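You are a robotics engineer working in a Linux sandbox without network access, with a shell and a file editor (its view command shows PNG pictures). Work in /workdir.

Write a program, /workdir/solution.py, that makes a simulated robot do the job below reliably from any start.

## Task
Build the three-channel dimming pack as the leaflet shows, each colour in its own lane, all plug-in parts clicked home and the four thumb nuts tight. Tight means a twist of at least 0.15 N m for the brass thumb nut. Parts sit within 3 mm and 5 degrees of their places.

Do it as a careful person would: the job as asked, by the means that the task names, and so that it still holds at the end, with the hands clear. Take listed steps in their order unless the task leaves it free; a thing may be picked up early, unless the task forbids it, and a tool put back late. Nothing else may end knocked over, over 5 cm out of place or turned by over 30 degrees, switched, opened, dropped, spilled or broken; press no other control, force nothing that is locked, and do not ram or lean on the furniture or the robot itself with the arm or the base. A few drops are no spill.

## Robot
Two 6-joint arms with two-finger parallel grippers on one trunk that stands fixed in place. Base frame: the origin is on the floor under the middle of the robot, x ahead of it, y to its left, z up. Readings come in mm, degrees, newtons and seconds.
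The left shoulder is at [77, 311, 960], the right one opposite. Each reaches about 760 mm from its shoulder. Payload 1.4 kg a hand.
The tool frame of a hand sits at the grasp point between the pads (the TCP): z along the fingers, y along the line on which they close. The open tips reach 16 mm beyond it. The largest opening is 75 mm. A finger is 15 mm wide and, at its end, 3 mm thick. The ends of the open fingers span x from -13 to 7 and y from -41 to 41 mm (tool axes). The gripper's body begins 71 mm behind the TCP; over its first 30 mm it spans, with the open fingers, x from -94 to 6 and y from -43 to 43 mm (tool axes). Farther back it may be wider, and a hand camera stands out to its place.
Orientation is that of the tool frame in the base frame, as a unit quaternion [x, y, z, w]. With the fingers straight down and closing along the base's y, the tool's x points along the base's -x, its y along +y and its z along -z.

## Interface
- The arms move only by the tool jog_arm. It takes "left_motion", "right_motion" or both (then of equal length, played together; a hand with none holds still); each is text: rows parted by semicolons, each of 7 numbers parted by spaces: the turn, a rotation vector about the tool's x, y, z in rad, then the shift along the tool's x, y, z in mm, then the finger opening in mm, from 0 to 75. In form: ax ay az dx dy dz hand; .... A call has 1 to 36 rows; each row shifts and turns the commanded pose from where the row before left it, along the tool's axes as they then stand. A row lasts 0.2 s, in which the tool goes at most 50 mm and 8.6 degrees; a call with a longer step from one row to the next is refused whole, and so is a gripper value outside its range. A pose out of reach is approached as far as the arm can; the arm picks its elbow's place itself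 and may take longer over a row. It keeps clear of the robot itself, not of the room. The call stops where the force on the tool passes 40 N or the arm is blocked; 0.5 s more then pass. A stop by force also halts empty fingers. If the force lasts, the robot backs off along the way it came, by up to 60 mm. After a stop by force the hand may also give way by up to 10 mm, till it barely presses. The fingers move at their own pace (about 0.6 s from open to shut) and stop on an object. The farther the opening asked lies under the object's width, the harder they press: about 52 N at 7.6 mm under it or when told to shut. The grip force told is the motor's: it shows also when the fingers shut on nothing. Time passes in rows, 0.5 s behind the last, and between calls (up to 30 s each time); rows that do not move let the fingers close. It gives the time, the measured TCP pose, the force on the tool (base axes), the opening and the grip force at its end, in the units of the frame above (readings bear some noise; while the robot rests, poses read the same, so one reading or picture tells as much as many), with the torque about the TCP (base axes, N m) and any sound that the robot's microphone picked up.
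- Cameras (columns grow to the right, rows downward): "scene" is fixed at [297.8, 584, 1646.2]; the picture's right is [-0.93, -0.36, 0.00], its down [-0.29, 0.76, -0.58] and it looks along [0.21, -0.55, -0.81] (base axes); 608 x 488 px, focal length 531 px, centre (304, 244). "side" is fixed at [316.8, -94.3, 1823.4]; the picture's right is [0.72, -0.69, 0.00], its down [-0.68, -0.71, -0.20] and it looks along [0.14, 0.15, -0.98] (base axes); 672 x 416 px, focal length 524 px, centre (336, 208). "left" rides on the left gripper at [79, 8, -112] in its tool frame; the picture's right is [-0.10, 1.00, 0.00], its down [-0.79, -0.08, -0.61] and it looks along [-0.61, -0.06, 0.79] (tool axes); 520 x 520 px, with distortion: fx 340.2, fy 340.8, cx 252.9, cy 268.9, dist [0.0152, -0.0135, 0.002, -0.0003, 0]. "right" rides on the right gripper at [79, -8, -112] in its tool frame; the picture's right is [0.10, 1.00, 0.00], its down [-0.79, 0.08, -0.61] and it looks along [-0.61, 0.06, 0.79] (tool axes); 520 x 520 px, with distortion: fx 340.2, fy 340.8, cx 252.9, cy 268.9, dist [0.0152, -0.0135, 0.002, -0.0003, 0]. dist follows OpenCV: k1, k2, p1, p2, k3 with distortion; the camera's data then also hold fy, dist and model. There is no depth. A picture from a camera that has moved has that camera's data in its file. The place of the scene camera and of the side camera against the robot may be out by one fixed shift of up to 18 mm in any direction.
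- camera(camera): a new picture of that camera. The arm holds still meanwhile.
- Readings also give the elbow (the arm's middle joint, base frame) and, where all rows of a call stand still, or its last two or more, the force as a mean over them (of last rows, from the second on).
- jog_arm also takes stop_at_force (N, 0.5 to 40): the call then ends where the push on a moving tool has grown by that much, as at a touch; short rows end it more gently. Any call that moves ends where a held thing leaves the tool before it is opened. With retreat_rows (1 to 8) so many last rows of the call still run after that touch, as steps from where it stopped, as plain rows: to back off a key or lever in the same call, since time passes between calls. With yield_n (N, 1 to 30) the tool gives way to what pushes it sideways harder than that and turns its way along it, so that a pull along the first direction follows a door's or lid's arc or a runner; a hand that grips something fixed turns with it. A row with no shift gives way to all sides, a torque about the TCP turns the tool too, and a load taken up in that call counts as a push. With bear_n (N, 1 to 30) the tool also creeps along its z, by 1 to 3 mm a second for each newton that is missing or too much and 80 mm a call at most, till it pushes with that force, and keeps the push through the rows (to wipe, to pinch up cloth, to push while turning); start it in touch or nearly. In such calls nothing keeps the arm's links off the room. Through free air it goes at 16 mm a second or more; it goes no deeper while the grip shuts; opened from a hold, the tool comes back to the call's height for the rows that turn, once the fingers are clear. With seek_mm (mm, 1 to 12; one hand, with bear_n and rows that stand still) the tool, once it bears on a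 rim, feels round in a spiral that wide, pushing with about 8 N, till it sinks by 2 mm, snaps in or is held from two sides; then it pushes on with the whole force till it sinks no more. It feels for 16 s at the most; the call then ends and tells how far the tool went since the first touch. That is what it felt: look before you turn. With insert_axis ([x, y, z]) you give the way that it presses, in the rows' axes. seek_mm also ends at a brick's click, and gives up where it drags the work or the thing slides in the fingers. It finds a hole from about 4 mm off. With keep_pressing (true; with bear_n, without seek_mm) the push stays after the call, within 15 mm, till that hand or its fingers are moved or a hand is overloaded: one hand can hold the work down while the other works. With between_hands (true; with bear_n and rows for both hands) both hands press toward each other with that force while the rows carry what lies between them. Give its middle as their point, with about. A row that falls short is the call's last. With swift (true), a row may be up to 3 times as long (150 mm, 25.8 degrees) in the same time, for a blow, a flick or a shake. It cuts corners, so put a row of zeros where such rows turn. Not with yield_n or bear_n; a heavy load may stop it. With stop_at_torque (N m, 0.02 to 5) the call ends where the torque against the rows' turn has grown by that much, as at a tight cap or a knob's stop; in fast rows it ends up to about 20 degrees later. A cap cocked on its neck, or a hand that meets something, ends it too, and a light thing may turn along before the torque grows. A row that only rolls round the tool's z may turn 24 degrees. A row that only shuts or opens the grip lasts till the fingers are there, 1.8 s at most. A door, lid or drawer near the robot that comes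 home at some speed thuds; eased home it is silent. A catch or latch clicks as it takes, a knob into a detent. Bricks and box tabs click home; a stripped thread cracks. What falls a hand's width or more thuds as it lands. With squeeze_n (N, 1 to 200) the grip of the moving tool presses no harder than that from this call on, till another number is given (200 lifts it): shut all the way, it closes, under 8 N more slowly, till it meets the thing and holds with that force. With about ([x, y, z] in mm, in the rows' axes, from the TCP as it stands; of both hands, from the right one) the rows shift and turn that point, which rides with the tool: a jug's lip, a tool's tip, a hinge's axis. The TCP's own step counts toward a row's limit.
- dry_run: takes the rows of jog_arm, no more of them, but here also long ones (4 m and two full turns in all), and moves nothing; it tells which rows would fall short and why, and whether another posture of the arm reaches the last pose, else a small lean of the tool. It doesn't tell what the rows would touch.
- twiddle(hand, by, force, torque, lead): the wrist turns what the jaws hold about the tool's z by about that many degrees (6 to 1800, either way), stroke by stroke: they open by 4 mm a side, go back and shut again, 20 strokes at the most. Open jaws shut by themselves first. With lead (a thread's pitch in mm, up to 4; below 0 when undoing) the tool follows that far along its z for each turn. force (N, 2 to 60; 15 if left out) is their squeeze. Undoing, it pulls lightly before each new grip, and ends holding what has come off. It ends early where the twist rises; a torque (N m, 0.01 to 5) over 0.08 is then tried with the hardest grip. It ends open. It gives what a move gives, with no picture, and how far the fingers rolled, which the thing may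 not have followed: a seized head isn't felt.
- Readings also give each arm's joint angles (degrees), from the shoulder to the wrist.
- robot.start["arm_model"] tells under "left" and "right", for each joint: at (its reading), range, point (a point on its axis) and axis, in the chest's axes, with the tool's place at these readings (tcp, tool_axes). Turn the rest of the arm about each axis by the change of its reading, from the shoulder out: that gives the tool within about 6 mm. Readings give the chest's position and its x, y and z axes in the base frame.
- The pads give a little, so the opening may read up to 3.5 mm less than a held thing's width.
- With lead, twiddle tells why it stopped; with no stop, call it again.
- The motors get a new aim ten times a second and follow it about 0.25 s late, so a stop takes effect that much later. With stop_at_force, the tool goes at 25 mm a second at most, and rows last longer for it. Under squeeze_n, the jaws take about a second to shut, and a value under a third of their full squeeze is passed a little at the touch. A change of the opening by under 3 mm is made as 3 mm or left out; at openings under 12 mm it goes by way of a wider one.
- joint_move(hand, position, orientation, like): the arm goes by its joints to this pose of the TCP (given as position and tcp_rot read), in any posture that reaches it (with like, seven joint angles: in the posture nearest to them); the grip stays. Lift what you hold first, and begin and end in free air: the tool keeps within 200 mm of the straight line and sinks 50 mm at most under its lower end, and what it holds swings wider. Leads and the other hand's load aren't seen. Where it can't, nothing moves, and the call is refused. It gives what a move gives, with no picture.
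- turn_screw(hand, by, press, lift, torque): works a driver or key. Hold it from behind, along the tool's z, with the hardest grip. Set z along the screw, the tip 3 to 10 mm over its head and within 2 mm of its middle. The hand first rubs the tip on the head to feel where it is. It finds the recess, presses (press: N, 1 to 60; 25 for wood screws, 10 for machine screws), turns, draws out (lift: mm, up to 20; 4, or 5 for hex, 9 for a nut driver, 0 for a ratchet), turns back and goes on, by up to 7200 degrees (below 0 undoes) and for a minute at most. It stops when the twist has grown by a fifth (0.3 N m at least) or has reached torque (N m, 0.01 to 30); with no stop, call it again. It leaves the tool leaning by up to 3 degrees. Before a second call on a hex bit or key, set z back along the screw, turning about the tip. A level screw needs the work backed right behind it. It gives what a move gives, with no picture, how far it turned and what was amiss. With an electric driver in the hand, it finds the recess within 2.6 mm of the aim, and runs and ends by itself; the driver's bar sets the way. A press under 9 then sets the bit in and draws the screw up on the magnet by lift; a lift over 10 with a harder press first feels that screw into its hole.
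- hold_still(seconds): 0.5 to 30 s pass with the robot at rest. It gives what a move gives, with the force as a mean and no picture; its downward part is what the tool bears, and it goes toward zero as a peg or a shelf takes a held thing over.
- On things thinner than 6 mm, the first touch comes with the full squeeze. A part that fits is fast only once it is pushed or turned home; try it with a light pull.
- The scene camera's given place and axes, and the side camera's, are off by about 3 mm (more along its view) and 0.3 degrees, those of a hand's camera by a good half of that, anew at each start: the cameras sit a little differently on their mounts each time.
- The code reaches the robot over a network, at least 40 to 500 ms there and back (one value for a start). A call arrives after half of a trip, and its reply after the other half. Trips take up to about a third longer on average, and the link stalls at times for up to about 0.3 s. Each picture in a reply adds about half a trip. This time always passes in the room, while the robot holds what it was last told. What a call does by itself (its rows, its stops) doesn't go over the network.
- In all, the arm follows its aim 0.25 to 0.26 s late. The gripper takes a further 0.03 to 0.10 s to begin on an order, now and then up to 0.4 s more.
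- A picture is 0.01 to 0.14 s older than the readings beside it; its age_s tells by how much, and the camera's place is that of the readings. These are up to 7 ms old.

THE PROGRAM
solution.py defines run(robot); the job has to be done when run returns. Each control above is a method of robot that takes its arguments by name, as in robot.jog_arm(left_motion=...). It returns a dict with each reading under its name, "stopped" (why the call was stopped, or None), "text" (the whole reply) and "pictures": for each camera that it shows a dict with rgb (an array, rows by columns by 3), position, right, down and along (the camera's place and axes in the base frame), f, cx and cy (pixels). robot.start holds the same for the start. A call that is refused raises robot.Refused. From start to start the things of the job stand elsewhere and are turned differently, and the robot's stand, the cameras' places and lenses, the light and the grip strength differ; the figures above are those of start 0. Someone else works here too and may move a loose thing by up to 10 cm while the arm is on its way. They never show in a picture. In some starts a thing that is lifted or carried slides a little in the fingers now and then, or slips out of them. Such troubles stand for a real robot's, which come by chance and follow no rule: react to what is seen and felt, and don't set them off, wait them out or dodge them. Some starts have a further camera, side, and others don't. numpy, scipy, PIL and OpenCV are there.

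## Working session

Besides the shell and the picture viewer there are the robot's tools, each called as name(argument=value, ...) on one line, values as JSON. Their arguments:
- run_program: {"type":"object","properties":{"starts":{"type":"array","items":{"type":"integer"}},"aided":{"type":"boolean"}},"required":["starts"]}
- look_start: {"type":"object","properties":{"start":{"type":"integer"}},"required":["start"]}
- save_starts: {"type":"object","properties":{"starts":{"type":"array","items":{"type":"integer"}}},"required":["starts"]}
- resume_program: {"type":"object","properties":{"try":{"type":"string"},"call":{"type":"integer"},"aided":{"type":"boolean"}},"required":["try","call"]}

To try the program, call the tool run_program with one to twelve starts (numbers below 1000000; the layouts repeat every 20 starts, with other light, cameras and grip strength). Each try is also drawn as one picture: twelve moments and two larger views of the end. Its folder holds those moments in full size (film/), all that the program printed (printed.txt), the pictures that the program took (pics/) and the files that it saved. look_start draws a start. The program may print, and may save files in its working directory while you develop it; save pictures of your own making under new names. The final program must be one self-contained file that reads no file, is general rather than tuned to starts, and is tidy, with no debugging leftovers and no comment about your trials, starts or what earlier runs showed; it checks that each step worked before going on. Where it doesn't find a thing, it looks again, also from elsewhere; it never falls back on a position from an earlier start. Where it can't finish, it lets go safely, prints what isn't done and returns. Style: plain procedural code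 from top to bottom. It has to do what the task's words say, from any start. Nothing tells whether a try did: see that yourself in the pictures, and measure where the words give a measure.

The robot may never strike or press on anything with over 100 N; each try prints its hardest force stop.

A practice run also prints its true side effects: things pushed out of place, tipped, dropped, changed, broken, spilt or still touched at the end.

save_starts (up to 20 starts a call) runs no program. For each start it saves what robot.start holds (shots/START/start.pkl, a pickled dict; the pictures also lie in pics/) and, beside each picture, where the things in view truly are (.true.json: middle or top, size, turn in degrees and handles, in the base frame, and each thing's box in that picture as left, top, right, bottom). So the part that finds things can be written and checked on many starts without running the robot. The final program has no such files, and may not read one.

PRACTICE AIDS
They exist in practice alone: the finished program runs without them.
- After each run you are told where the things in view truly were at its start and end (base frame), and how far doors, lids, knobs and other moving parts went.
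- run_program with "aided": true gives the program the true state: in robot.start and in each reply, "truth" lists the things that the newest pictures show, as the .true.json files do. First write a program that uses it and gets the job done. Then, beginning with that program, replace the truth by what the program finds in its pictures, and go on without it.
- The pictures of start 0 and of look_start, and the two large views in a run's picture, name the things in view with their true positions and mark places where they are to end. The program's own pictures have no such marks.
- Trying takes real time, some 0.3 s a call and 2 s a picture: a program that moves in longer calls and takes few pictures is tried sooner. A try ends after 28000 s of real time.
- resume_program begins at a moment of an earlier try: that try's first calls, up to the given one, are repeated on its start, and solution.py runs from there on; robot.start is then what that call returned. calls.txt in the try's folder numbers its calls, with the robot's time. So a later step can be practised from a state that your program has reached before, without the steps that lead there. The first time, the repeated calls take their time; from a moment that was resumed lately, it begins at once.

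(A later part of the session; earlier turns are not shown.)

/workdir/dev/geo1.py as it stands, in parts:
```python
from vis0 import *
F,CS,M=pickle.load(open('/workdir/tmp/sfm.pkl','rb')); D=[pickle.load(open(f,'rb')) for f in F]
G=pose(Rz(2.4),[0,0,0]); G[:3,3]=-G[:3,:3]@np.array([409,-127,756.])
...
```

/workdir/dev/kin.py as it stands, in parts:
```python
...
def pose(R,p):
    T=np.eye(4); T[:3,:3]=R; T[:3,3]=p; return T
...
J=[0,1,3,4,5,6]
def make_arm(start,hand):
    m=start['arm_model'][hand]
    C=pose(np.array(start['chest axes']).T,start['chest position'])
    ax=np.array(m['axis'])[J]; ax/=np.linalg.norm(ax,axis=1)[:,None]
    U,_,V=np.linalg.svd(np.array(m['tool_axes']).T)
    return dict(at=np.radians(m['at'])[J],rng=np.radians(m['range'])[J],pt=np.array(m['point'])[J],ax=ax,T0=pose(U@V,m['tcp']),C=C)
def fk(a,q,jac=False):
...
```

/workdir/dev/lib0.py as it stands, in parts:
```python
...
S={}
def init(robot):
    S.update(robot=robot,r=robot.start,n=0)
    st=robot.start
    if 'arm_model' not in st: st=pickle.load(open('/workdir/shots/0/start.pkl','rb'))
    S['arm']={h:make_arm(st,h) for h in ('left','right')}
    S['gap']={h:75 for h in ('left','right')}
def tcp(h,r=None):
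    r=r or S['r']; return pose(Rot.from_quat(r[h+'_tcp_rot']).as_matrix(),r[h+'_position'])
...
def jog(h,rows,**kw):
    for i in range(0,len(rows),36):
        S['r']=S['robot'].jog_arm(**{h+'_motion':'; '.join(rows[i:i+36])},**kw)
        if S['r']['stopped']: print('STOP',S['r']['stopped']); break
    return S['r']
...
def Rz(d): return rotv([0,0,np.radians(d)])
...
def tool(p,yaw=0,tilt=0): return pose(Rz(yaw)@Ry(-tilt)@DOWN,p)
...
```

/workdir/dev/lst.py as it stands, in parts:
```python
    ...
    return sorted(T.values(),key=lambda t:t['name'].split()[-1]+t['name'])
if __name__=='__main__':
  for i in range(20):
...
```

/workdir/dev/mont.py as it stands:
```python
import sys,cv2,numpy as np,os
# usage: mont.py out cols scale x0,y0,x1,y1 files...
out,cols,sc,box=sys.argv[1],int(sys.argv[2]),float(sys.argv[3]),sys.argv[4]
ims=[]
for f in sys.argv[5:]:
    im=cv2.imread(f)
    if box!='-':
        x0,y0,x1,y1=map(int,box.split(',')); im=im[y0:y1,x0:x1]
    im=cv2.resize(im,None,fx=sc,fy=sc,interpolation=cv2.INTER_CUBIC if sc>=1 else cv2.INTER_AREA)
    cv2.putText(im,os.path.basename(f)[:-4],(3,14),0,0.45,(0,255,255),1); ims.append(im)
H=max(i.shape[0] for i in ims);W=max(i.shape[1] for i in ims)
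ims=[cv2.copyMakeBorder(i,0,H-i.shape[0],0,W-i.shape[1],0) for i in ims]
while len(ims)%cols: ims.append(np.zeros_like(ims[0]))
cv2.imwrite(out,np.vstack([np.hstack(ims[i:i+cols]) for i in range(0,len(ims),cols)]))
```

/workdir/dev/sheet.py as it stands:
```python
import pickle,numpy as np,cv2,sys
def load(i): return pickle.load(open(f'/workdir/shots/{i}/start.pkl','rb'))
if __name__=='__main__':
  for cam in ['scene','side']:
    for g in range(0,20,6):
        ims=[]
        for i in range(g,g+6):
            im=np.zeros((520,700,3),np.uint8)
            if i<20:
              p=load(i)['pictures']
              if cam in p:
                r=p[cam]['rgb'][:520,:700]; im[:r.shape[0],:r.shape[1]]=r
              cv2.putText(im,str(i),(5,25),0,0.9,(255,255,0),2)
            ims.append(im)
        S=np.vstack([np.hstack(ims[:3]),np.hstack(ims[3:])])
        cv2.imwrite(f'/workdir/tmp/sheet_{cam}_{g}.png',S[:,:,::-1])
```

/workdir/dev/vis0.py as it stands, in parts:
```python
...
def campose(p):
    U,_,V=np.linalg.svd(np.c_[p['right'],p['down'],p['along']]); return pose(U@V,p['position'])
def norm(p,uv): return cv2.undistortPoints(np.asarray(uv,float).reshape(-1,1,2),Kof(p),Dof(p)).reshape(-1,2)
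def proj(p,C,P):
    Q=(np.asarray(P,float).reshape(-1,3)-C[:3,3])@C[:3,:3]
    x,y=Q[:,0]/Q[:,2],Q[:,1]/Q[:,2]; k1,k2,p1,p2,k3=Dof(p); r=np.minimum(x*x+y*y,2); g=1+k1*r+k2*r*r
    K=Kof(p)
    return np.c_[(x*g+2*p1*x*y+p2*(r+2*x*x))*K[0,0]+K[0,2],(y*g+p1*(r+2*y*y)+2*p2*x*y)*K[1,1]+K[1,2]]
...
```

run_program(starts=[0])

```text
start 0: the program ran to its end; ended at 300 s after 383 calls; force stops 0; side effects: none; picture: runs/005_start0/film.png
truly, at the start (base frame, mm): black face plate middle [626.0, -253.0, 778.0], turned -90.0 degrees; white outlet module middle [659.0, 323.0, 767.0], turned -90.0 degrees; white outlet module middle [659.0, 253.0, 767.0], turned -90.0 degrees; white outlet module middle [659.0, 183.0, 767.0], turned -90.0 degrees; yellow fuse middle [438.0, 337.0, 757.0], turned -103.0 degrees; yellow fuse middle [575.0, 227.0, 757.0], turned -4.0 degrees; yellow fuse middle [558.0, 192.0, 757.0], turned -33.0 degrees; red dimmer module middle [524.0, 253.0, 774.0], turned -90.0 degrees; green dimmer module middle [477.0, 67.0, 766.0], turned -111.0 degrees; blue dimmer module middle [577.0, 336.0, 766.0], turned 30.0 degrees; brass thumb nut middle [465.0, 394.0, 752.0], turned 0.0 degrees; brass thumb nut middle [396.0, 158.0, 757.0], turned 123.0 degrees; brass thumb nut middle [484.0, 193.0, 757.0], turned -63.0 degrees; brass thumb nut middle [382.0, 202.0, 746.0], turned -27.0 degrees; red lamp lens middle [494.0, -311.0, 758.0], turned 68.0 degrees; green lamp lens middle [426.0, -346.0, 758.0], turned -166.0 degrees
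truly, at the end (base frame, mm): black face plate middle [626.0, -253.0, 778.0], turned -90.0 degrees; white outlet module middle [659.0, 323.0, 767.0], turned -90.0 degrees; white outlet module middle [659.0, 253.0, 767.0], turned -90.0 degrees; white outlet module middle [659.0, 183.0, 767.0], turned -90.0 degrees; yellow fuse middle [438.0, 337.0, 757.0], turned -103.0 degrees; yellow fuse middle [575.0, 227.0, 757.0], turned -4.0 degrees; yellow fuse middle [558.0, 192.0, 757.0], turned -33.0 degrees; red dimmer module middle [524.0, 253.0, 774.0], turned -90.0 degrees; green dimmer module middle [477.0, 67.0, 766.0], turned -111.0 degrees; blue dimmer module middle [577.0, 336.0, 766.0], turned 30.0 degrees; brass thumb nut middle [465.0, 394.0, 752.0], turned 0.0 degrees; brass thumb nut middle [396.0, 158.0, 757.0], turned 123.0 degrees; brass thumb nut middle [484.0, 193.0, 757.0], turned -63.0 degrees; brass thumb nut middle [382.0, 202.0, 746.0], turned -27.0 degrees; red lamp lens middle [494.0, -311.0, 758.0], turned 68.0 degrees; green lamp lens middle [426.0, -346.0, 758.0], turned -166.0 degrees
right [-5.53  9.37 94.47 76.15 90.   -5.51] 0.0027279039059134387
left [33.44 38.74 70.89 70.37 90.   33.41] 0.010335954156557917
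left [33.44 38.74 70.89 70.37 90.   33.41] 0.010335954156557917
right [ 14.17   8.72  93.68  54.59  32.91 -63.17] 0.006180327662682813
left [33.44 38.74 70.89 70.37 90.   33.41] 0.010335954156557917
right [ 24.66  10.31  97.79  36.01  38.11 -47.41] 0.00012631030343645706
left [ 41.64  36.7   74.24  69.05  90.   -48.38] 0.000561154769440043
right [ 14.68   6.59  96.86  52.81  33.11 -62.31] 0.004179003435187557
left [30.59 29.47 85.65 64.87 90.   90.57] 2.090120387605115e-05
right [ 15.75   6.99  95.96  51.84  33.55 -60.54] 0.0036733414895201363
right [-5.53  9.37 94.47 76.15 90.   -5.51] 0.0027279039059134387
75 75.0
50 49.9
36 36.0
24 24.0
12 12.0
0 0.0
```

```bash
cd /workdir/runs/005_start0; python3 /workdir/dev/mont.py /workdir/tmp/a.png 2 1.8 60,0,460,260 s*right_g.png; cd /workdir/dev; cat > t1.py <<'E'
from lib0 import *
L=pickle.load(open('/workdir/runs/005_start0/fric.pkl','rb'))
for b in range(12):
    l=L[b*28:(b+1)*28]; j=l[0][0]
    print(j,' '.join(f"{np.degrees(q[j])-r['left_joint angles'][J[j]]:.1f}" for _,q,r in l))
    if b in(1,8): print('  other', [ (np.degrees(q)-np.array(r['left_joint angles'])[J]).round(1).tolist() for _,q,r in l[::9]])
E
python3 t1.py
```

```text
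0 0.1 0.1 0.3 0.3 0.4 0.2 0.1 0.1 0.1 -0.1 -0.1 -0.2 -0.1 -0.2 -0.1 -0.1 -0.1 -0.1 -0.2 -0.1 -0.0 -0.1 0.1 0.2 0.4 0.3 0.3 0.1
1 0.3 0.4 0.0 0.2 0.0 0.4 0.4 0.4 0.1 -0.1 -0.4 -0.4 -0.4 -0.5 -0.3 -0.5 -0.7 -0.4 -0.7 -0.4 -0.5 -0.6 -0.2 -0.0 0.2 0.2 0.4 0.6
  other [[0.1, 0.3, -0.1, 0.0, 0.1, 0.1], [0.1, -0.1, 0.1, -0.4, -0.1, 0.1], [0.1, -0.7, 0.2, -0.1, 0.1, 0.1], [0.1, 0.6, -0.1, 0.2, 0.1, 0.1]]
2 0.0 0.1 0.1 -0.0 0.0 -0.0 0.1 0.2 -0.1 -0.0 0.4 0.1 -0.1 0.3 -0.2 0.3 0.4 0.3 -0.2 -0.1 -0.4 -0.0 0.1 -0.2 -0.3 -0.0 0.0 -0.1
3 0.5 0.1 0.2 0.3 0.4 0.6 0.2 0.2 -0.1 -0.3 0.1 -0.3 0.1 -0.3 -0.1 -0.4 0.3 -0.1 -0.5 -0.7 0.1 -0.2 0.1 0.3 0.4 0.1 0.4 0.5
4 0.1 0.2 0.2 0.5 0.2 0.4 0.1 0.2 -0.1 -0.3 -0.3 -0.3 -0.5 -0.2 -0.5 -0.2 -0.5 -0.2 -0.5 -0.2 -0.5 -0.2 0.0 0.3 -0.1 0.2 0.4 0.2
5 0.1 0.3 0.3 0.3 0.5 0.6 0.4 0.4 0.2 -0.0 -0.3 -0.1 -0.1 -0.3 -0.4 -0.3 -0.3 -0.2 -0.2 -0.2 -0.3 -0.1 0.0 0.3 0.2 0.5 0.5 0.5
0 -0.0 0.2 0.2 0.2 0.2 0.2 0.2 0.2 0.1 -0.1 -0.1 -0.2 -0.0 -0.1 -0.0 -0.1 -0.0 0.0 -0.1 -0.1 -0.2 -0.1 -0.0 0.0 0.2 0.1 0.2 0.1
1 0.2 0.5 0.3 0.4 0.1 0.3 0.3 0.5 0.1 -0.1 -0.2 -0.3 -0.6 -0.8 -0.7 -0.8 -0.9 -0.5 -0.8 -0.5 -0.7 -0.8 -0.5 -0.4 -0.0 0.1 0.4 0.4
2 -0.0 -0.1 -0.1 0.0 0.1 -0.4 -0.4 0.4 0.2 0.6 0.5 -0.1 0.4 0.2 -0.0 0.2 0.6 -0.6 -0.4 0.5 0.7 -0.1 0.1 -0.5 -0.1 0.0 0.2 -0.5
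  other [[0.1, 0.4, -0.0, 0.1, 0.0, 0.0], [0.2, -0.1, 0.6, -0.5, 0.0, 0.0], [0.1, -0.1, -0.4, 0.3, 0.0, 0.0], [0.0, 0.0, -0.5, 0.5, 0.0, 0.0]]
3 0.7 -0.3 0.0 0.3 0.1 0.4 0.6 -0.5 -0.9 0.3 -0.5 -0.6 -0.7 0.2 -0.6 0.1 -0.7 -0.9 0.3 -0.1 0.3 -0.0 0.3 0.5 0.2 0.4 -0.4 0.3
4 0.3 0.3 0.6 0.1 0.4 0.5 0.5 0.7 0.4 0.1 -0.1 -0.2 -0.1 -0.3 0.3 -0.1 -0.3 -0.3 -0.5 -0.4 -0.3 -0.6 -0.3 -0.1 0.2 0.2 0.5 0.3
5 -0.1 0.1 0.4 0.3 0.5 0.3 0.2 0.5 0.3 0.0 -0.1 -0.4 -0.1 -0.4 -0.2 -0.5 -0.4 -0.6 -0.2 -0.3 -0.2 -0.1 0.1 0.3 0.2 0.4 0.3 0.5
```

View /workdir/tmp/a.png

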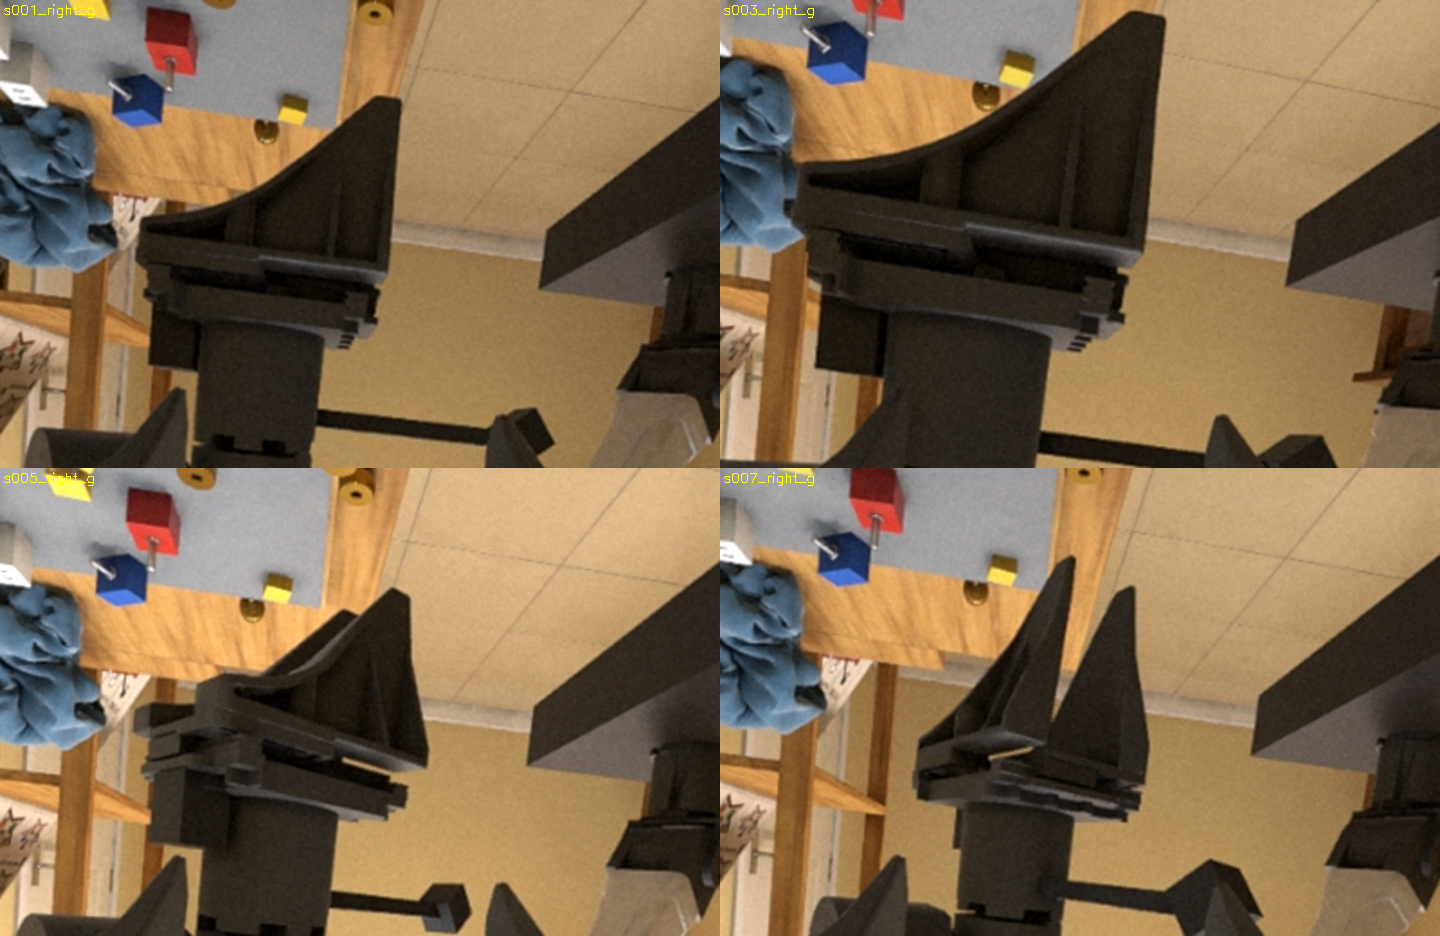

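```bash
cd /workdir/dev; cat > t2.py <<'E'
from vis0 import *
d='/workdir/runs/005_start0/'
def ld(pat): return pickle.load(open(glob.glob(d+pat)[0],'rb'))
def plane(p,C,y,s=6):
    X,Z=np.meshgrid(np.arange(-110,30,1/s),np.arange(-110,30,1/s))
    uv=proj(p,C,np.c_[X.ravel(),np.full(X.size,y),Z.ravel()]).astype(np.float32).reshape(*X.shape,2)
    im=cv2.remap(p['rgb'],uv[...,0],uv[...,1],cv2.INTER_CUBIC); im=(255*(im/255.)**.55).astype(np.uint8)
    for k in range(0,140,10):
        c=(255,0,0) if k==110 else (0,200,255)
        im[k*s,::3]=c; im[::3,k*s]=c
    return im
p,r=ld('s003*pkl'); a=plane(p,inv(tcp('left',r))@campose(p),-17)
p,r=ld('*left_gap75.pkl'); b=plane(p,inv(tcp('left',r))@campose(p),-37.5)
ims=[cv2.resize(ld(f'*left_gap{g}.pkl')[0]['rgb'][190:450,100:400],None,fx=1.87,fy=1.87,interpolation=cv2.INTER_CUBIC)[:486,:560] for g in (50,24,0)]
c=(255*(np.hstack(ims)/255.)**.55).astype(np.uint8)
cv2.imwrite('/workdir/tmp/a.png',np.vstack([np.hstack([a,b]),c])[:,:,::-1])
E
python3 t2.py
```

```text
(no output)
```

View /workdir/tmp/a.png

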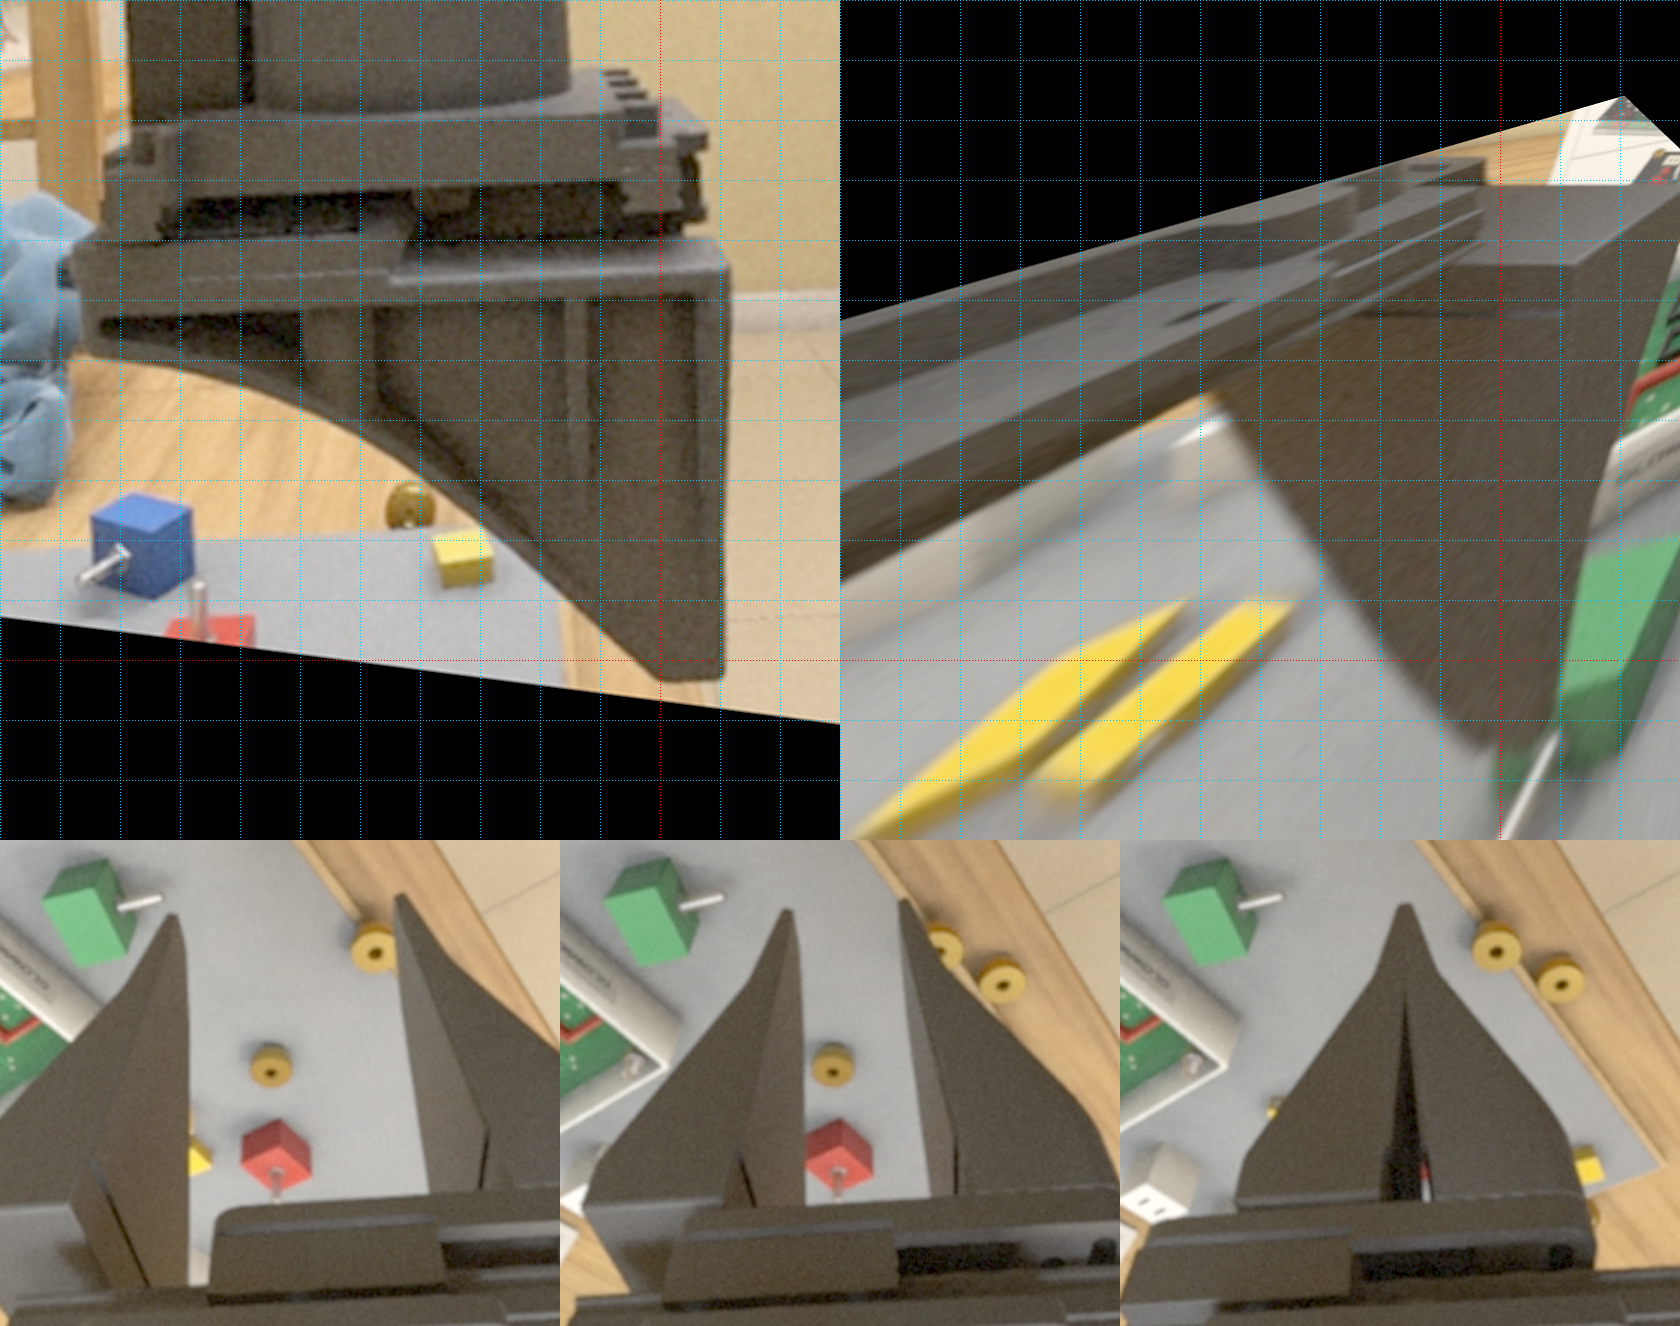

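```bash
cd /workdir/dev; cat > t1.py <<'E'
from lib0 import *
from sheet import load
a=make_arm(load(0),'left')
L=pickle.load(open('/workdir/runs/005_start0/fric.pkl','rb'))
for b in (1,2,3,8):
    l=L[b*28:(b+1)*28]; print('joint',l[0][0]); T0=fk(a,l[0][1])
    for _,q,r in l[:16]:
        print((fk(a,q)[:3,3]-T0[:3,3]).round(1),(tcp('left',r)[:3,3]-fk(a,q)[:3,3]).round(1),(np.array(r['left_joint angles'])[J]-np.degrees(q)).round(1),r['left_wrist_force'])
E
python3 t1.py
```

```text
joint 1
[0. 0. 0.] [0.2 0.8 1.4] [-0.1 -0.3  0.1 -0.  -0.1 -0.1] [-0.6, 0.6, 0.5]
[-0.5  0.3 -1.7] [0.3 0.1 2. ] [-0.  -0.4  0.1 -0.   0.1  0. ] [-6.5, 4.5, -0.6]
[-1.   0.5 -3.4] [1.3 0.8 1. ] [-0.2 -0.  -0.3  0.3  0.  -0.1] [4.8, -3.1, -1.1]
[-1.6  0.8 -5.1] [ 1.9 -0.7  2.2] [-0.  -0.2 -0.2 -0.   0.1 -0.1] [0.7, -0.2, 1.1]
[-2.1  1.1 -6.8] [1.4 0.  1.4] [-0.  -0.  -0.3  0.2  0.1 -0.1] [-2.7, 1.9, 0.2]
[-2.6  1.4 -8.5] [ 2.1 -0.2  2.3] [-0.1 -0.4 -0.1 -0.1  0.1 -0.1] [0.1, 0.0, 0.5]
[ -3.2   1.7 -10.2] [1.4 0.3 2.6] [-0.1 -0.4  0.  -0.   0.1 -0.1] [-0.4, -0.8, 1.2]
[ -3.7   2.  -11.9] [0.4 0.5 1.8] [-0.1 -0.4  0.1 -0.   0.1 -0.1] [-3.3, 1.6, 0.8]
[ -3.2   1.7 -10.2] [-0.   0.4  0.3] [-0.  -0.1  0.   0.1  0.1 -0.1] [-1.0, 0.6, -0.3]
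[-2.6  1.4 -8.5] [-0.4  1.4 -0.4] [-0.1  0.1 -0.1  0.4  0.1 -0.1] [-1.1, 1.6, -0.2]
[-2.1  1.1 -6.8] [-0.1  0.4 -2.3] [-0.   0.4 -0.1 -0.   0.1 -0.1] [2.1, -0.8, -0.1]
[-1.6  0.8 -5.1] [-0.3  0.9 -2.6] [-0.   0.4 -0.1  0.1  0.1 -0.1] [2.6, -1.3, -0.1]
[-1.   0.5 -3.4] [-0.4  0.9 -2.9] [-0.   0.4  0.  -0.1  0.1 -0.1] [2.4, -1.5, -0.3]
[-0.5  0.3 -1.7] [-1.4  0.9 -3.7] [-0.   0.5 -0.1  0.2  0.1 -0.1] [-2.0, 0.9, -0.3]
[0. 0. 0.] [-0.2  2.  -1.9] [-0.2  0.3  0.   0.2  0.1 -0.1] [8.7, -4.7, -1.7]
[ 0.5 -0.3  1.7] [-1.4  1.  -3.1] [-0.   0.5 -0.2  0.4  0.1  0. ] [-0.8, 0.6, -1.7]
joint 2
[0. 0. 0.] [ 1.5 -0.   2.9] [-0.1 -0.5 -0.  -0.1 -0.1 -0.1] [3.6, -2.0, 1.6]
[-1.3  0.7 -1. ] [ 1.7 -0.4  2.9] [-0.1 -0.4 -0.1 -0.  -0.1 -0.1] [-0.4, -1.0, 1.4]
[-2.6  1.4 -2. ] [ 1.9 -1.   3. ] [-0.  -0.4 -0.1 -0.  -0.1  0. ] [3.0, -1.5, 0.8]
[-4.   2.1 -3. ] [ 0.9 -0.2  2. ] [-0.  -0.3  0.  -0.1 -0.1 -0.1] [1.2, -0.5, 0.5]
[-5.3  2.8 -4. ] [-0.1 -0.8  1.2] [ 0.1 -0.2 -0.   0.1  0.   0. ] [-8.0, 5.3, -0.3]
[-6.6  3.5 -4.9] [1.2 0.7 1.5] [-0.2 -0.3  0.  -0.1 -0.1 -0.1] [3.2, -1.2, 1.0]
[-7.9  4.2 -5.9] [-0.3 -0.2  1.2] [-0.  -0.1 -0.1  0.3 -0.1 -0.1] [-1.7, 0.5, -0.6]
[-9.3  5.  -6.9] [ 1.1 -0.8  1.7] [-0.  -0.2 -0.2  0.1 -0.1 -0.1] [1.4, -0.5, 0.4]
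[-7.9  4.2 -5.9] [-0.7 -0.5  0.2] [ 0.1 -0.1  0.1  0.1  0.   0. ] [-4.5, 3.7, 1.1]
[-6.6  3.5 -4.9] [-0.5  0.5  0.4] [-0.  -0.1  0.   0.3 -0.1 -0.1] [-3.2, 2.3, -0.5]
[-5.3  2.8 -4. ] [ 0.1 -1.   1.5] [ 0.1  0.  -0.4  0.5  0.   0. ] [5.1, -1.4, -1.0]
[-4.   2.1 -3. ] [-0.3  0.2  0.1] [-0.   0.  -0.1  0.3  0.  -0.1] [-1.8, 2.0, 0.4]
[-2.6  1.4 -2. ] [ 0.2  1.1 -1.1] [-0.2  0.1  0.1 -0.1  0.  -0.1] [-8.0, 3.7, 0.3]
[-1.3  0.7 -1. ] [0.3 0.7 0.8] [-0.1  0.  -0.3  0.4 -0.1  0. ] [5.3, -3.1, -1.4]
[0. 0. 0.] [-1.  -0.3 -1. ] [ 0.1  0.1  0.2 -0.   0.   0. ] [-7.7, 4.8, -0.4]
[ 1.3 -0.7  1. ] [0.2 0.1 1.1] [-0.   0.  -0.3  0.4 -0.1 -0.1] [5.4, -2.4, 0.9]
joint 3
[0. 0. 0.] [-0.1 -0.5 -1.7] [-0.   0.   0.3 -0.5  0.  -0.1] [-0.4, 0.4, 1.0]
[-0.9  0.5  0. ] [-0.8  1.1 -1.3] [-0.   0.   0.3 -0.1  0.1 -0.1] [3.1, -2.0, -1.5]
[-1.9  1.   0. ] [-0.8  0.2 -1.3] [ 0.1  0.   0.2 -0.2  0.1 -0.1] [-6.3, 3.9, -1.4]
[-2.8  1.5  0.1] [-0.2  0.5 -1.2] [-0.   0.   0.2 -0.3  0.1 -0.1] [-0.5, 1.0, -1.4]
[-3.8  2.   0.1] [ 0.2 -0.5 -0.9] [ 0.1  0.   0.2 -0.4  0.1  0. ] [1.0, 0.0, 0.3]
[-4.7  2.5  0.1] [ 0.6 -0.4 -1.2] [-0.  -0.1  0.3 -0.6  0.1 -0.1] [2.6, -2.0, 0.0]
[-5.6  3.   0.1] [-1.7 -0.7 -1.5] [ 0.1  0.   0.3 -0.2 -0.1  0. ] [-5.8, 4.2, -1.1]
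[-6.6  3.5  0.2] [-0.1  0.3 -0.9] [-0.1  0.   0.1 -0.2 -0.2 -0.1] [-0.3, -0.4, 0.0]
[-5.6  3.   0.1] [-0.8  0.6 -0.7] [-0.1  0.   0.1  0.1 -0.2 -0.1] [-1.7, 0.7, -0.1]
[-4.7  2.5  0.1] [-1.6  0.2 -0.5] [0.1 0.  0.  0.3 0.1 0. ] [-7.4, 4.0, 0.0]
[-3.8  2.   0.1] [0.3 0.3 0. ] [-0.   0.  -0.1 -0.1  0.1 -0.1] [3.4, -1.8, 0.1]
[-2.8  1.5  0.1] [-0.9 -0.3 -0.2] [ 0.1  0.  -0.1  0.3  0.1  0. ] [-4.5, 3.9, 0.0]
[-1.9  1.   0. ] [-0.4  1.7 -1.1] [-0.2  0.   0.2 -0.1  0.  -0.1] [-7.9, 3.4, -0.3]
[-0.9  0.5  0. ] [-0.7  0.2 -0. ] [ 0.1  0.  -0.1  0.3  0.1 -0.1] [-2.4, 2.3, 0.3]
[0. 0. 0.] [-0.1  0.3  0.3] [-0.1 -0.1  0.   0.1 -0.1 -0.1] [1.0, -1.4, -0.7]
[ 0.9 -0.5 -0. ] [-0.6  0.7  0.2] [-0.1  0.  -0.1  0.4 -0.1 -0.1] [-2.8, 0.0, -0.1]
joint 2
[0. 0. 0.] [1.8 0.6 4.1] [-0.1 -0.4  0.  -0.1 -0.  -0. ] [1.0, 0.1, 1.1]
[-1.1  0.6 -1.5] [ 0.9 -0.   2.8] [-0.  -0.3  0.1 -0.1 -0.  -0. ] [0.6, -1.1, 0.5]
[-2.2  1.1 -3.1] [-0.4  0.3  1.4] [-0.  -0.2  0.1  0.2 -0.  -0. ] [-7.2, 5.2, 0.9]
[-3.3  1.7 -4.6] [ 1.1 -0.2  3.4] [-0.1 -0.3 -0.   0.  -0.  -0. ] [0.8, -0.6, 1.0]
[-4.4  2.3 -6.1] [0.6 0.8 1.7] [-0.1 -0.1 -0.1  0.2 -0.  -0. ] [-3.4, 1.8, -0.3]
[-5.5  2.9 -7.6] [0.4 0.3 0.5] [-0.1 -0.2  0.4 -0.3 -0.  -0. ] [2.3, -2.0, -0.7]
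[-6.7  3.4 -9.1] [1.5 2.  0. ] [-0.3 -0.1  0.4 -0.5 -0.  -0. ] [-7.4, 2.6, 0.6]
[ -7.8   4.  -10.6] [ 0.9 -0.5  2.2] [-0.  -0.  -0.4  0.4 -0.  -0. ] [6.4, -2.6, -1.1]
[-6.7  3.4 -9.1] [0.3 0.8 1. ] [-0.1 -0.  -0.2  0.4 -0.  -0. ] [-4.1, 2.5, -0.7]
[-5.5  2.9 -7.6] [2.2 1.7 2.5] [-0.2  0.1 -0.6  0.5 -0.  -0. ] [10.1, -7.0, -0.6]
[-4.4  2.3 -6.1] [0.6 0.7 0.8] [-0.1  0.1 -0.5  0.6 -0.  -0. ] [-2.6, 1.3, -0.4]
[-3.3  1.7 -4.6] [ 0.4  0.1 -1.3] [-0.   0.1  0.1 -0.2 -0.  -0. ] [-9.4, 4.6, -0.4]
[-2.2  1.1 -3.1] [ 1.1 -0.4  1.6] [-0.   0.1 -0.4  0.3 -0.   0.1] [11.0, -5.2, -0.6]
[-1.1  0.6 -1.5] [-0.3  0.5 -0.6] [-0.   0.2 -0.2  0.5 -0.  -0. ] [-0.7, -0.1, 0.1]
[0. 0. 0.] [ 0.7  0.2 -1.3] [-0.   0.1  0.  -0.2 -0.  -0. ] [-4.1, 2.4, -1.7]
[ 1.1 -0.6  1.5] [ 0.   1.6 -1.7] [-0.1  0.2 -0.2  0.4 -0.  -0. ] [-12.0, 7.3, -0.5]
```

```bash
cd /workdir; cat > solution.py <<'E'
import sys,time; sys.path.insert(0,'/workdir/dev')
from lib0 import *
def run(robot):
    init(robot); a=S['arm']['left']; rng=np.random.default_rng(0); out=[]
    for P in (tool([420,100,830],0,10),tool([600,60,830],0,40)):
        S['r']=robot.joint_move(hand='left',position=list(P[:3,3]),orientation=list(Rot.from_matrix(P[:3,:3]).as_quat()))
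        for k in range(2):
            jog('left',['0 0 0 3 2 4 75']); s=[(tcp('left')[:3,3].tolist(),S['r']['left_wrist_force'])]
            for i in range(3):
                S['r']=robot.hold_still(seconds=0.5); s.append((tcp('left')[:3,3].tolist(),S['r']['left_wrist_force']))
            print(s)
        for mode in ('plain','slow','still'):
            E=[]
            for k in range(5):
                G=P[:3,3]+rng.normal(0,6,3); e=[]
                for i in range(6):
                    T=tcp('left'); d=T[:3,:3].T@(G-T[:3,3])
                    n=3 if mode=='slow' else 1
                    rows=['0 0 0 %.2f %.2f %.2f 75'%tuple(d/n)]*n+(['0 0 0 0 0 0 75']*3 if mode=='still' else [])
                    jog('left',rows); e.append(np.linalg.norm(G-tcp('left')[:3,3]))
                E.append(e)
            print(mode,np.array(E).round(1).tolist())
E
```

```text
(no output)
```

run_program(starts=[1,2])

```text
start 1: the program ran to its end; ended at 247 s after 198 calls; force stops 0; side effects: none; picture: runs/006_start1/film.png
truly, at the start (base frame, mm): black face plate middle [476.0, -253.0, 778.0], turned -90.0 degrees; white outlet module middle [509.0, 323.0, 767.0], turned -90.0 degrees; white outlet module middle [509.0, 253.0, 767.0], turned -90.0 degrees; white outlet module middle [330.0, 84.0, 767.0], turned 33.0 degrees; yellow fuse middle [317.0, 319.0, 757.0], turned 121.0 degrees; yellow fuse middle [328.0, 38.0, 757.0], turned 0.0 degrees; yellow fuse middle [443.0, 158.0, 757.0], turned -139.0 degrees; red dimmer module middle [510.0, 173.0, 766.0], turned 117.0 degrees; green dimmer module middle [401.0, 197.0, 766.0], turned 107.0 degrees; blue dimmer module middle [219.0, 326.0, 760.0], turned -162.0 degrees; brass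 thumb nut middle [436.0, 397.0, 752.0], turned -1.0 degrees; brass thumb nut middle [231.0, 173.0, 746.0], turned -158.0 degrees; brass thumb nut middle [214.0, 234.0, 746.0], turned -50.0 degrees; brass thumb nut middle [304.0, 187.0, 757.0], turned 67.0 degrees; red lamp lens middle [359.0, -228.0, 758.0], turned -153.0 degrees; green lamp lens middle [383.0, -364.0, 758.0], turned 31.0 degrees
truly, at the end (base frame, mm): black face plate middle [476.0, -253.0, 778.0], turned -90.0 degrees; white outlet module middle [509.0, 323.0, 767.0], turned -90.0 degrees; white outlet module middle [509.0, 253.0, 767.0], turned -90.0 degrees; white outlet module middle [330.0, 84.0, 767.0], turned 33.0 degrees; yellow fuse middle [317.0, 319.0, 757.0], turned 121.0 degrees; yellow fuse middle [328.0, 38.0, 757.0], turned 0.0 degrees; yellow fuse middle [443.0, 158.0, 757.0], turned -139.0 degrees; red dimmer module middle [510.0, 173.0, 766.0], turned 117.0 degrees; green dimmer module middle [401.0, 197.0, 766.0], turned 107.0 degrees; blue dimmer module middle [219.0, 326.0, 760.0], turned -162.0 degrees; brass thumb nut middle [436.0, 397.0, 752.0], turned -1.0 degrees; brass thumb nut middle [231.0, 173.0, 746.0], turned -158.0 degrees; brass thumb nut middle [214.0, 234.0, 746.0], turned -50.0 degrees; brass thumb nut middle [304.0, 187.0, 757.0], turned 67.0 degrees; red lamp lens middle [359.0, -228.0, 758.0], turned -153.0 degrees; green lamp lens middle [383.0, -364.0, 758.0], turned 31.0 degrees
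[([416.5, 101.8, 823.5], [3.4, -2.4, -0.5]), ([416.5, 101.9, 823.4], [2.6, -1.3, -0.7]), ([416.4, 101.9, 823.4], [2.1, -0.9, -0.4]), ([416.4, 101.9, 823.4], [3.1, -1.1, 0.0])]
[([414.9, 103.6, 819.1], [2.6, -1.6, 0.2]), ([414.8, 103.5, 819.2], [2.3, -1.8, -0.3]), ([414.8, 103.5, 819.2], [1.9, -1.9, -0.4]), ([414.8, 103.5, 819.2], [2.5, -1.0, 0.5])]
plain [[1.5, 0.8, 0.5, 1.0, 1.1, 1.0], [2.4, 1.5, 1.1, 1.2, 1.3, 1.7], [4.7, 2.3, 1.7, 1.9, 2.1, 2.9], [4.5, 1.7, 0.5, 1.2, 1.3, 0.6], [1.6, 0.7, 0.9, 0.7, 0.5, 0.2]]
slow [[2.8, 1.9, 0.8, 0.9, 1.3, 1.1], [1.2, 1.1, 1.0, 2.8, 0.9, 1.1], [1.1, 0.9, 0.6, 1.0, 1.1, 1.2], [4.5, 2.5, 0.7, 0.6, 2.7, 2.9], [3.0, 2.1, 1.1, 1.1, 1.2, 0.8]]
still [[0.7, 2.0, 2.0, 2.6, 0.6, 0.6], [4.3, 1.2, 2.1, 1.8, 1.6, 2.9], [2.2, 1.3, 1.5, 1.3, 1.3, 0.9], [1.4, 1.3, 3.5, 1.2, 1.2, 1.6], [3.1, 2.5, 1.0, 1.5, 1.6, 1.6]]
[([600.8, 60.5, 831.2], [8.9, -5.8, -0.6]), ([600.5, 60.1, 830.5], [-0.6, 0.5, 0.6]), ([600.4, 60.1, 830.4], [-0.1, -0.7, 0.5]), ([600.4, 60.1, 830.4], [0.1, 0.0, 0.4])]
[([601.0, 62.0, 824.8], [-0.3, -1.3, 0.9]), ([601.0, 62.0, 824.9], [0.6, -1.1, 0.5]), ([601.0, 62.0, 824.9], [-0.1, -0.8, 1.7]), ([601.0, 62.1, 824.8], [0.1, -0.2, 0.2])]
plain [[9.8, 2.2, 1.0, 1.2, 1.0, 3.6], [1.8, 1.5, 1.6, 5.5, 0.1, 0.2], [2.2, 2.6, 0.9, 1.0, 1.0, 0.7], [0.6, 0.1, 0.2, 0.2, 0.3, 0.3], [7.1, 2.2, 1.3, 0.8, 0.8, 2.3]]
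slow [[4.8, 1.0, 1.0, 4.9, 0.5, 0.6], [1.7, 4.4, 1.1, 1.4, 4.8, 1.2], [2.0, 0.4, 0.6, 1.9, 0.6, 1.1], [4.2, 3.0, 3.0, 4.2, 3.1, 2.0], [7.3, 4.1, 3.1, 3.4, 1.2, 0.5]]
still [[6.8, 2.7, 1.1, 1.8, 1.4, 1.0], [2.5, 2.7, 3.5, 0.9, 0.9, 0.9], [2.2, 1.0, 1.7, 1.0, 0.2, 0.2], [7.8, 4.1, 5.1, 1.7, 1.9, 1.9], [9.1, 1.5, 1.6, 1.8, 0.6, 0.7]]

start 2: the program ran to its end; ended at 215 s after 198 calls; force stops 0; side effects: none; picture: runs/006_start2/film.png
truly, at the start (base frame, mm): black face plate middle [576.0, -403.0, 778.0], turned -90.0 degrees; white outlet module middle [571.0, 175.0, 767.0], turned 96.0 degrees; white outlet module middle [618.0, 33.0, 767.0], turned 131.0 degrees; white outlet module middle [551.0, 35.0, 767.0], turned 139.0 degrees; yellow fuse middle [533.0, 157.0, 757.0], turned 87.0 degrees; yellow fuse middle [424.0, -70.0, 757.0], turned -180.0 degrees; yellow fuse middle [488.0, 4.0, 757.0], turned 86.0 degrees; red dimmer module middle [477.0, 53.0, 766.0], turned -106.0 degrees; green dimmer module middle [394.0, -119.0, 766.0], turned -179.0 degrees; blue dimmer module middle [433.0, 245.0, 761.0], turned 104.0 degrees; brass thumb nut middle [373.0, 198.0, 757.0], turned -172.0 degrees; brass thumb nut middle [388.0, 146.0, 757.0], turned -54.0 degrees; brass thumb nut middle [366.0, 23.0, 757.0], turned -46.0 degrees; brass thumb nut middle [334.0, 125.0, 749.0], turned -172.0 degrees; red lamp lens middle [419.0, -415.0, 758.0], turned 126.0 degrees; green lamp lens middle [378.0, -463.0, 758.0], turned 93.0 degrees
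truly, at the end (base frame, mm): black face plate middle [576.0, -403.0, 778.0], turned -90.0 degrees; white outlet module middle [571.0, 175.0, 767.0], turned 96.0 degrees; white outlet module middle [618.0, 33.0, 767.0], turned 131.0 degrees; white outlet module middle [626.0, 100.0, 767.0], turned 136.0 degrees; yellow fuse middle [533.0, 157.0, 757.0], turned 87.0 degrees; yellow fuse middle [424.0, -70.0, 757.0], turned -180.0 degrees; yellow fuse middle [488.0, 4.0, 757.0], turned 86.0 degrees; red dimmer module middle [477.0, 53.0, 766.0], turned -106.0 degrees; green dimmer module middle [394.0, -119.0, 766.0], turned -179.0 degrees; blue dimmer module middle [433.0, 245.0, 761.0], turned 104.0 degrees; brass thumb nut middle [373.0, 198.0, 757.0], turned -172.0 degrees; brass thumb nut middle [388.0, 146.0, 757.0], turned -54.0 degrees; brass thumb nut middle [366.0, 23.0, 757.0], turned -46.0 degrees; brass thumb nut middle [334.0, 125.0, 749.0], turned -172.0 degrees; red lamp lens middle [419.0, -415.0, 758.0], turned 126.0 degrees; green lamp lens middle [378.0, -463.0, 758.0], turned 93.0 degrees
[([416.5, 101.9, 825.5], [3.3, -2.8, 0.4]), ([416.4, 101.9, 825.3], [-0.1, -2.4, -0.2]), ([416.4, 101.9, 825.3], [1.7, -1.3, 0.1]), ([416.4, 101.9, 825.3], [2.1, -1.8, 0.0])]
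[([414.6, 102.8, 820.6], [2.5, -1.8, -0.2]), ([414.6, 102.9, 820.5], [1.1, 0.1, -0.3]), ([414.6, 102.9, 820.5], [1.4, -0.8, -0.4]), ([414.6, 103.0, 820.5], [0.6, -1.5, -0.9])]
plain [[1.4, 1.5, 1.0, 0.3, 0.5, 0.5], [1.9, 1.4, 1.8, 2.0, 2.0, 1.6], [4.8, 0.3, 0.3, 0.3, 1.8, 1.6], [2.9, 0.2, 0.2, 0.2, 0.2, 0.3], [2.1, 1.6, 1.5, 0.5, 0.4, 0.4]]
slow [[1.9, 1.7, 2.7, 2.0, 2.2, 1.0], [2.0, 1.4, 1.9, 1.0, 2.0, 2.0], [2.7, 2.3, 1.0, 1.4, 1.1, 0.8], [1.6, 1.2, 1.8, 1.9, 2.5, 2.1], [2.2, 1.9, 1.5, 0.5, 0.5, 2.3]]
still [[0.9, 1.0, 0.9, 0.4, 1.2, 1.2], [3.8, 0.8, 0.7, 0.5, 0.7, 1.0], [3.6, 0.9, 1.0, 0.5, 0.4, 1.1], [4.4, 2.7, 2.5, 1.7, 1.4, 1.5], [7.5, 0.6, 0.5, 0.6, 0.5, 0.8]]
[([601.2, 60.8, 830.3], [0.9, 0.1, 1.8]), ([601.1, 60.8, 830.3], [0.2, -0.2, 0.6]), ([601.1, 60.8, 830.2], [0.6, -1.0, 0.9]), ([601.1, 60.9, 830.2], [0.3, -0.5, 0.1])]
[([601.2, 62.6, 824.1], [10.9, -5.7, -0.2]), ([600.6, 62.7, 822.9], [0.1, -1.4, 2.3]), ([600.6, 62.7, 822.8], [1.4, -0.8, 0.4]), ([600.5, 62.8, 822.8], [1.3, -1.0, 1.0])]
plain [[7.9, 4.0, 2.5, 2.3, 1.6, 0.5], [5.5, 1.6, 0.6, 0.5, 1.7, 1.4], [7.6, 1.4, 1.6, 1.3, 0.5, 0.4], [1.0, 0.8, 0.9, 0.3, 0.4, 0.5], [7.1, 5.0, 0.3, 0.3, 0.7, 0.4]]
slow [[4.5, 2.1, 1.7, 2.6, 2.6, 2.2], [1.9, 2.1, 2.6, 0.3, 0.6, 3.1], [5.7, 2.9, 3.0, 1.3, 1.5, 0.9], [6.5, 4.3, 2.7, 3.8, 0.7, 0.9], [4.7, 2.8, 3.1, 0.8, 0.2, 0.6]]
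still [[10.6, 2.7, 2.1, 0.7, 0.6, 0.4], [6.4, 2.3, 2.4, 1.2, 2.2, 1.6], [4.9, 2.6, 1.7, 1.8, 0.7, 0.7], [3.7, 1.9, 3.6, 0.5, 0.5, 0.5], [11.0, 2.0, 1.8, 0.6, 1.6, 0.7]]
```

```bash
cd /workdir; ls -l --time-style=full-iso runs/006*/ | grep -E 'solution|printed|runs'; cat > dev/geo2.py <<'E'
from vis0 import *
from scipy.ndimage import map_coordinates
F,CS,M=pickle.load(open('/workdir/tmp/sfm.pkl','rb')); D=[pickle.load(open(f,'rb')) for f in F]
G=pose(Rz(2.4),[0,0,0]); G[:3,3]=-G[:3,:3]@np.array([409,-127,756.])
G=pose(Rz(-0.33),[0,0,0])@pose(np.eye(3),[12.5,10,0])@G
CS=[G@C for C in CS]
def section(views,axis,lo,hi,z0,z1,spans,s=10):
    A,Z=np.meshgrid(np.arange(lo,hi,1/s),np.arange(z1,z0,-1/s)); acc=np.zeros(A.shape); cnt=np.zeros(A.shape)
    for p,C in views:
        im=p['rgb'].astype(np.float32); prof=0; ok=1
        for b in spans:
            P=np.zeros((A.size,3)); P[:,axis]=A.ravel(); P[:,1-axis]=b; P[:,2]=Z.ravel()
            uv=proj(p,C,P).astype(np.float32).reshape(*A.shape,2)
            prof=prof+cv2.remap(im,uv[...,0],uv[...,1],cv2.INTER_LINEAR); ok=ok*((uv[...,1]<215)&(uv[...,1]>2)&(uv[...,0]>2)&(uv[...,0]<517))
        prof=cv2.GaussianBlur(prof/len(spans),(0,0),2.5)
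        gx=cv2.Sobel(prof,-1,1,0)/8; gy=cv2.Sobel(prof,-1,0,1)/8; g=np.sqrt((gx**2+gy**2).sum(2))
        n=np.hypot(A-C[axis,3],Z-C[2,3]); tx=(Z-C[2,3])/n; ty=(A-C[axis,3])/n
        X,Y=np.meshgrid(np.arange(A.shape[1]),np.arange(A.shape[0]))
        sh=lambda k:cv2.remap(g,(X+k*tx).astype(np.float32),(Y+k*ty).astype(np.float32),cv2.INTER_LINEAR)
        r=((g>=sh(1))&(g>=sh(-1))&(g>.8))*ok
        acc+=cv2.GaussianBlur(r.astype(float),(0,0),.8); cnt+=ok
    im=np.clip(acc/max(1,cnt.max())*900,0,255).astype(np.uint8); im=cv2.cvtColor(im,cv2.COLOR_GRAY2BGR)
    for a in range(int(np.ceil(lo/5))*5,int(hi),5):
        im[::4,int((a-lo)*s)]=(0,160,255); cv2.putText(im,str(a),(int((a-lo)*s)+2,12),0,.4,(0,255,255))
    for z in range(int(np.ceil(z0/5))*5,int(z1),5):
        r=min(int((z1-z)*s),im.shape[0]-1); im[r,::4]=(0,160,255); cv2.putText(im,str(z),(2,r-2),0,.4,(0,255,255))
    return im
def stack(ims):
    W=max(i.shape[1] for i in ims); return np.vstack([cv2.copyMakeBorder(i,0,6,0,W-i.shape[1],0,value=(255,0,0)) for i in ims])
if __name__=='__main__':
    V=[(d[0],C) for d,C in zip(D,CS)]
    ims=[section(V,0,-72,72,-9,34,62.6+np.arange(-8,9,2.),13),section(V,1,-122,-30,-4,10,-34+np.arange(-8,9,2.),20),section(V,1,30,122,-4,10,-34+np.arange(-8,9,2.),20),section(V,1,-90,90,-4,10,2.5+np.arange(-3,4,1.)),section(V,1,-90,90,-4,10,38+np.arange(-8,9,2.))]
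    cv2.imwrite('/workdir/tmp/a.png',stack(ims))
E
cd dev; time python3 geo2.py
```

```text
runs/006_start1/:
-rw-r--r-- 1 agent agent    1692 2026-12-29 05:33:31.220284529 +0000 printed.txt
-rw-r--r-- 1 agent agent    1216 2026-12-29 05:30:26.546543924 +0000 solution.py
runs/006_start2/:
-rw-r--r-- 1 agent agent    1692 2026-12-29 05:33:09.760283745 +0000 printed.txt
-rw-r--r-- 1 agent agent    1216 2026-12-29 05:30:28.094213062 +0000 solution.py
real	0m22.725s
user	0m43.257s
sys	0m1.463s
```

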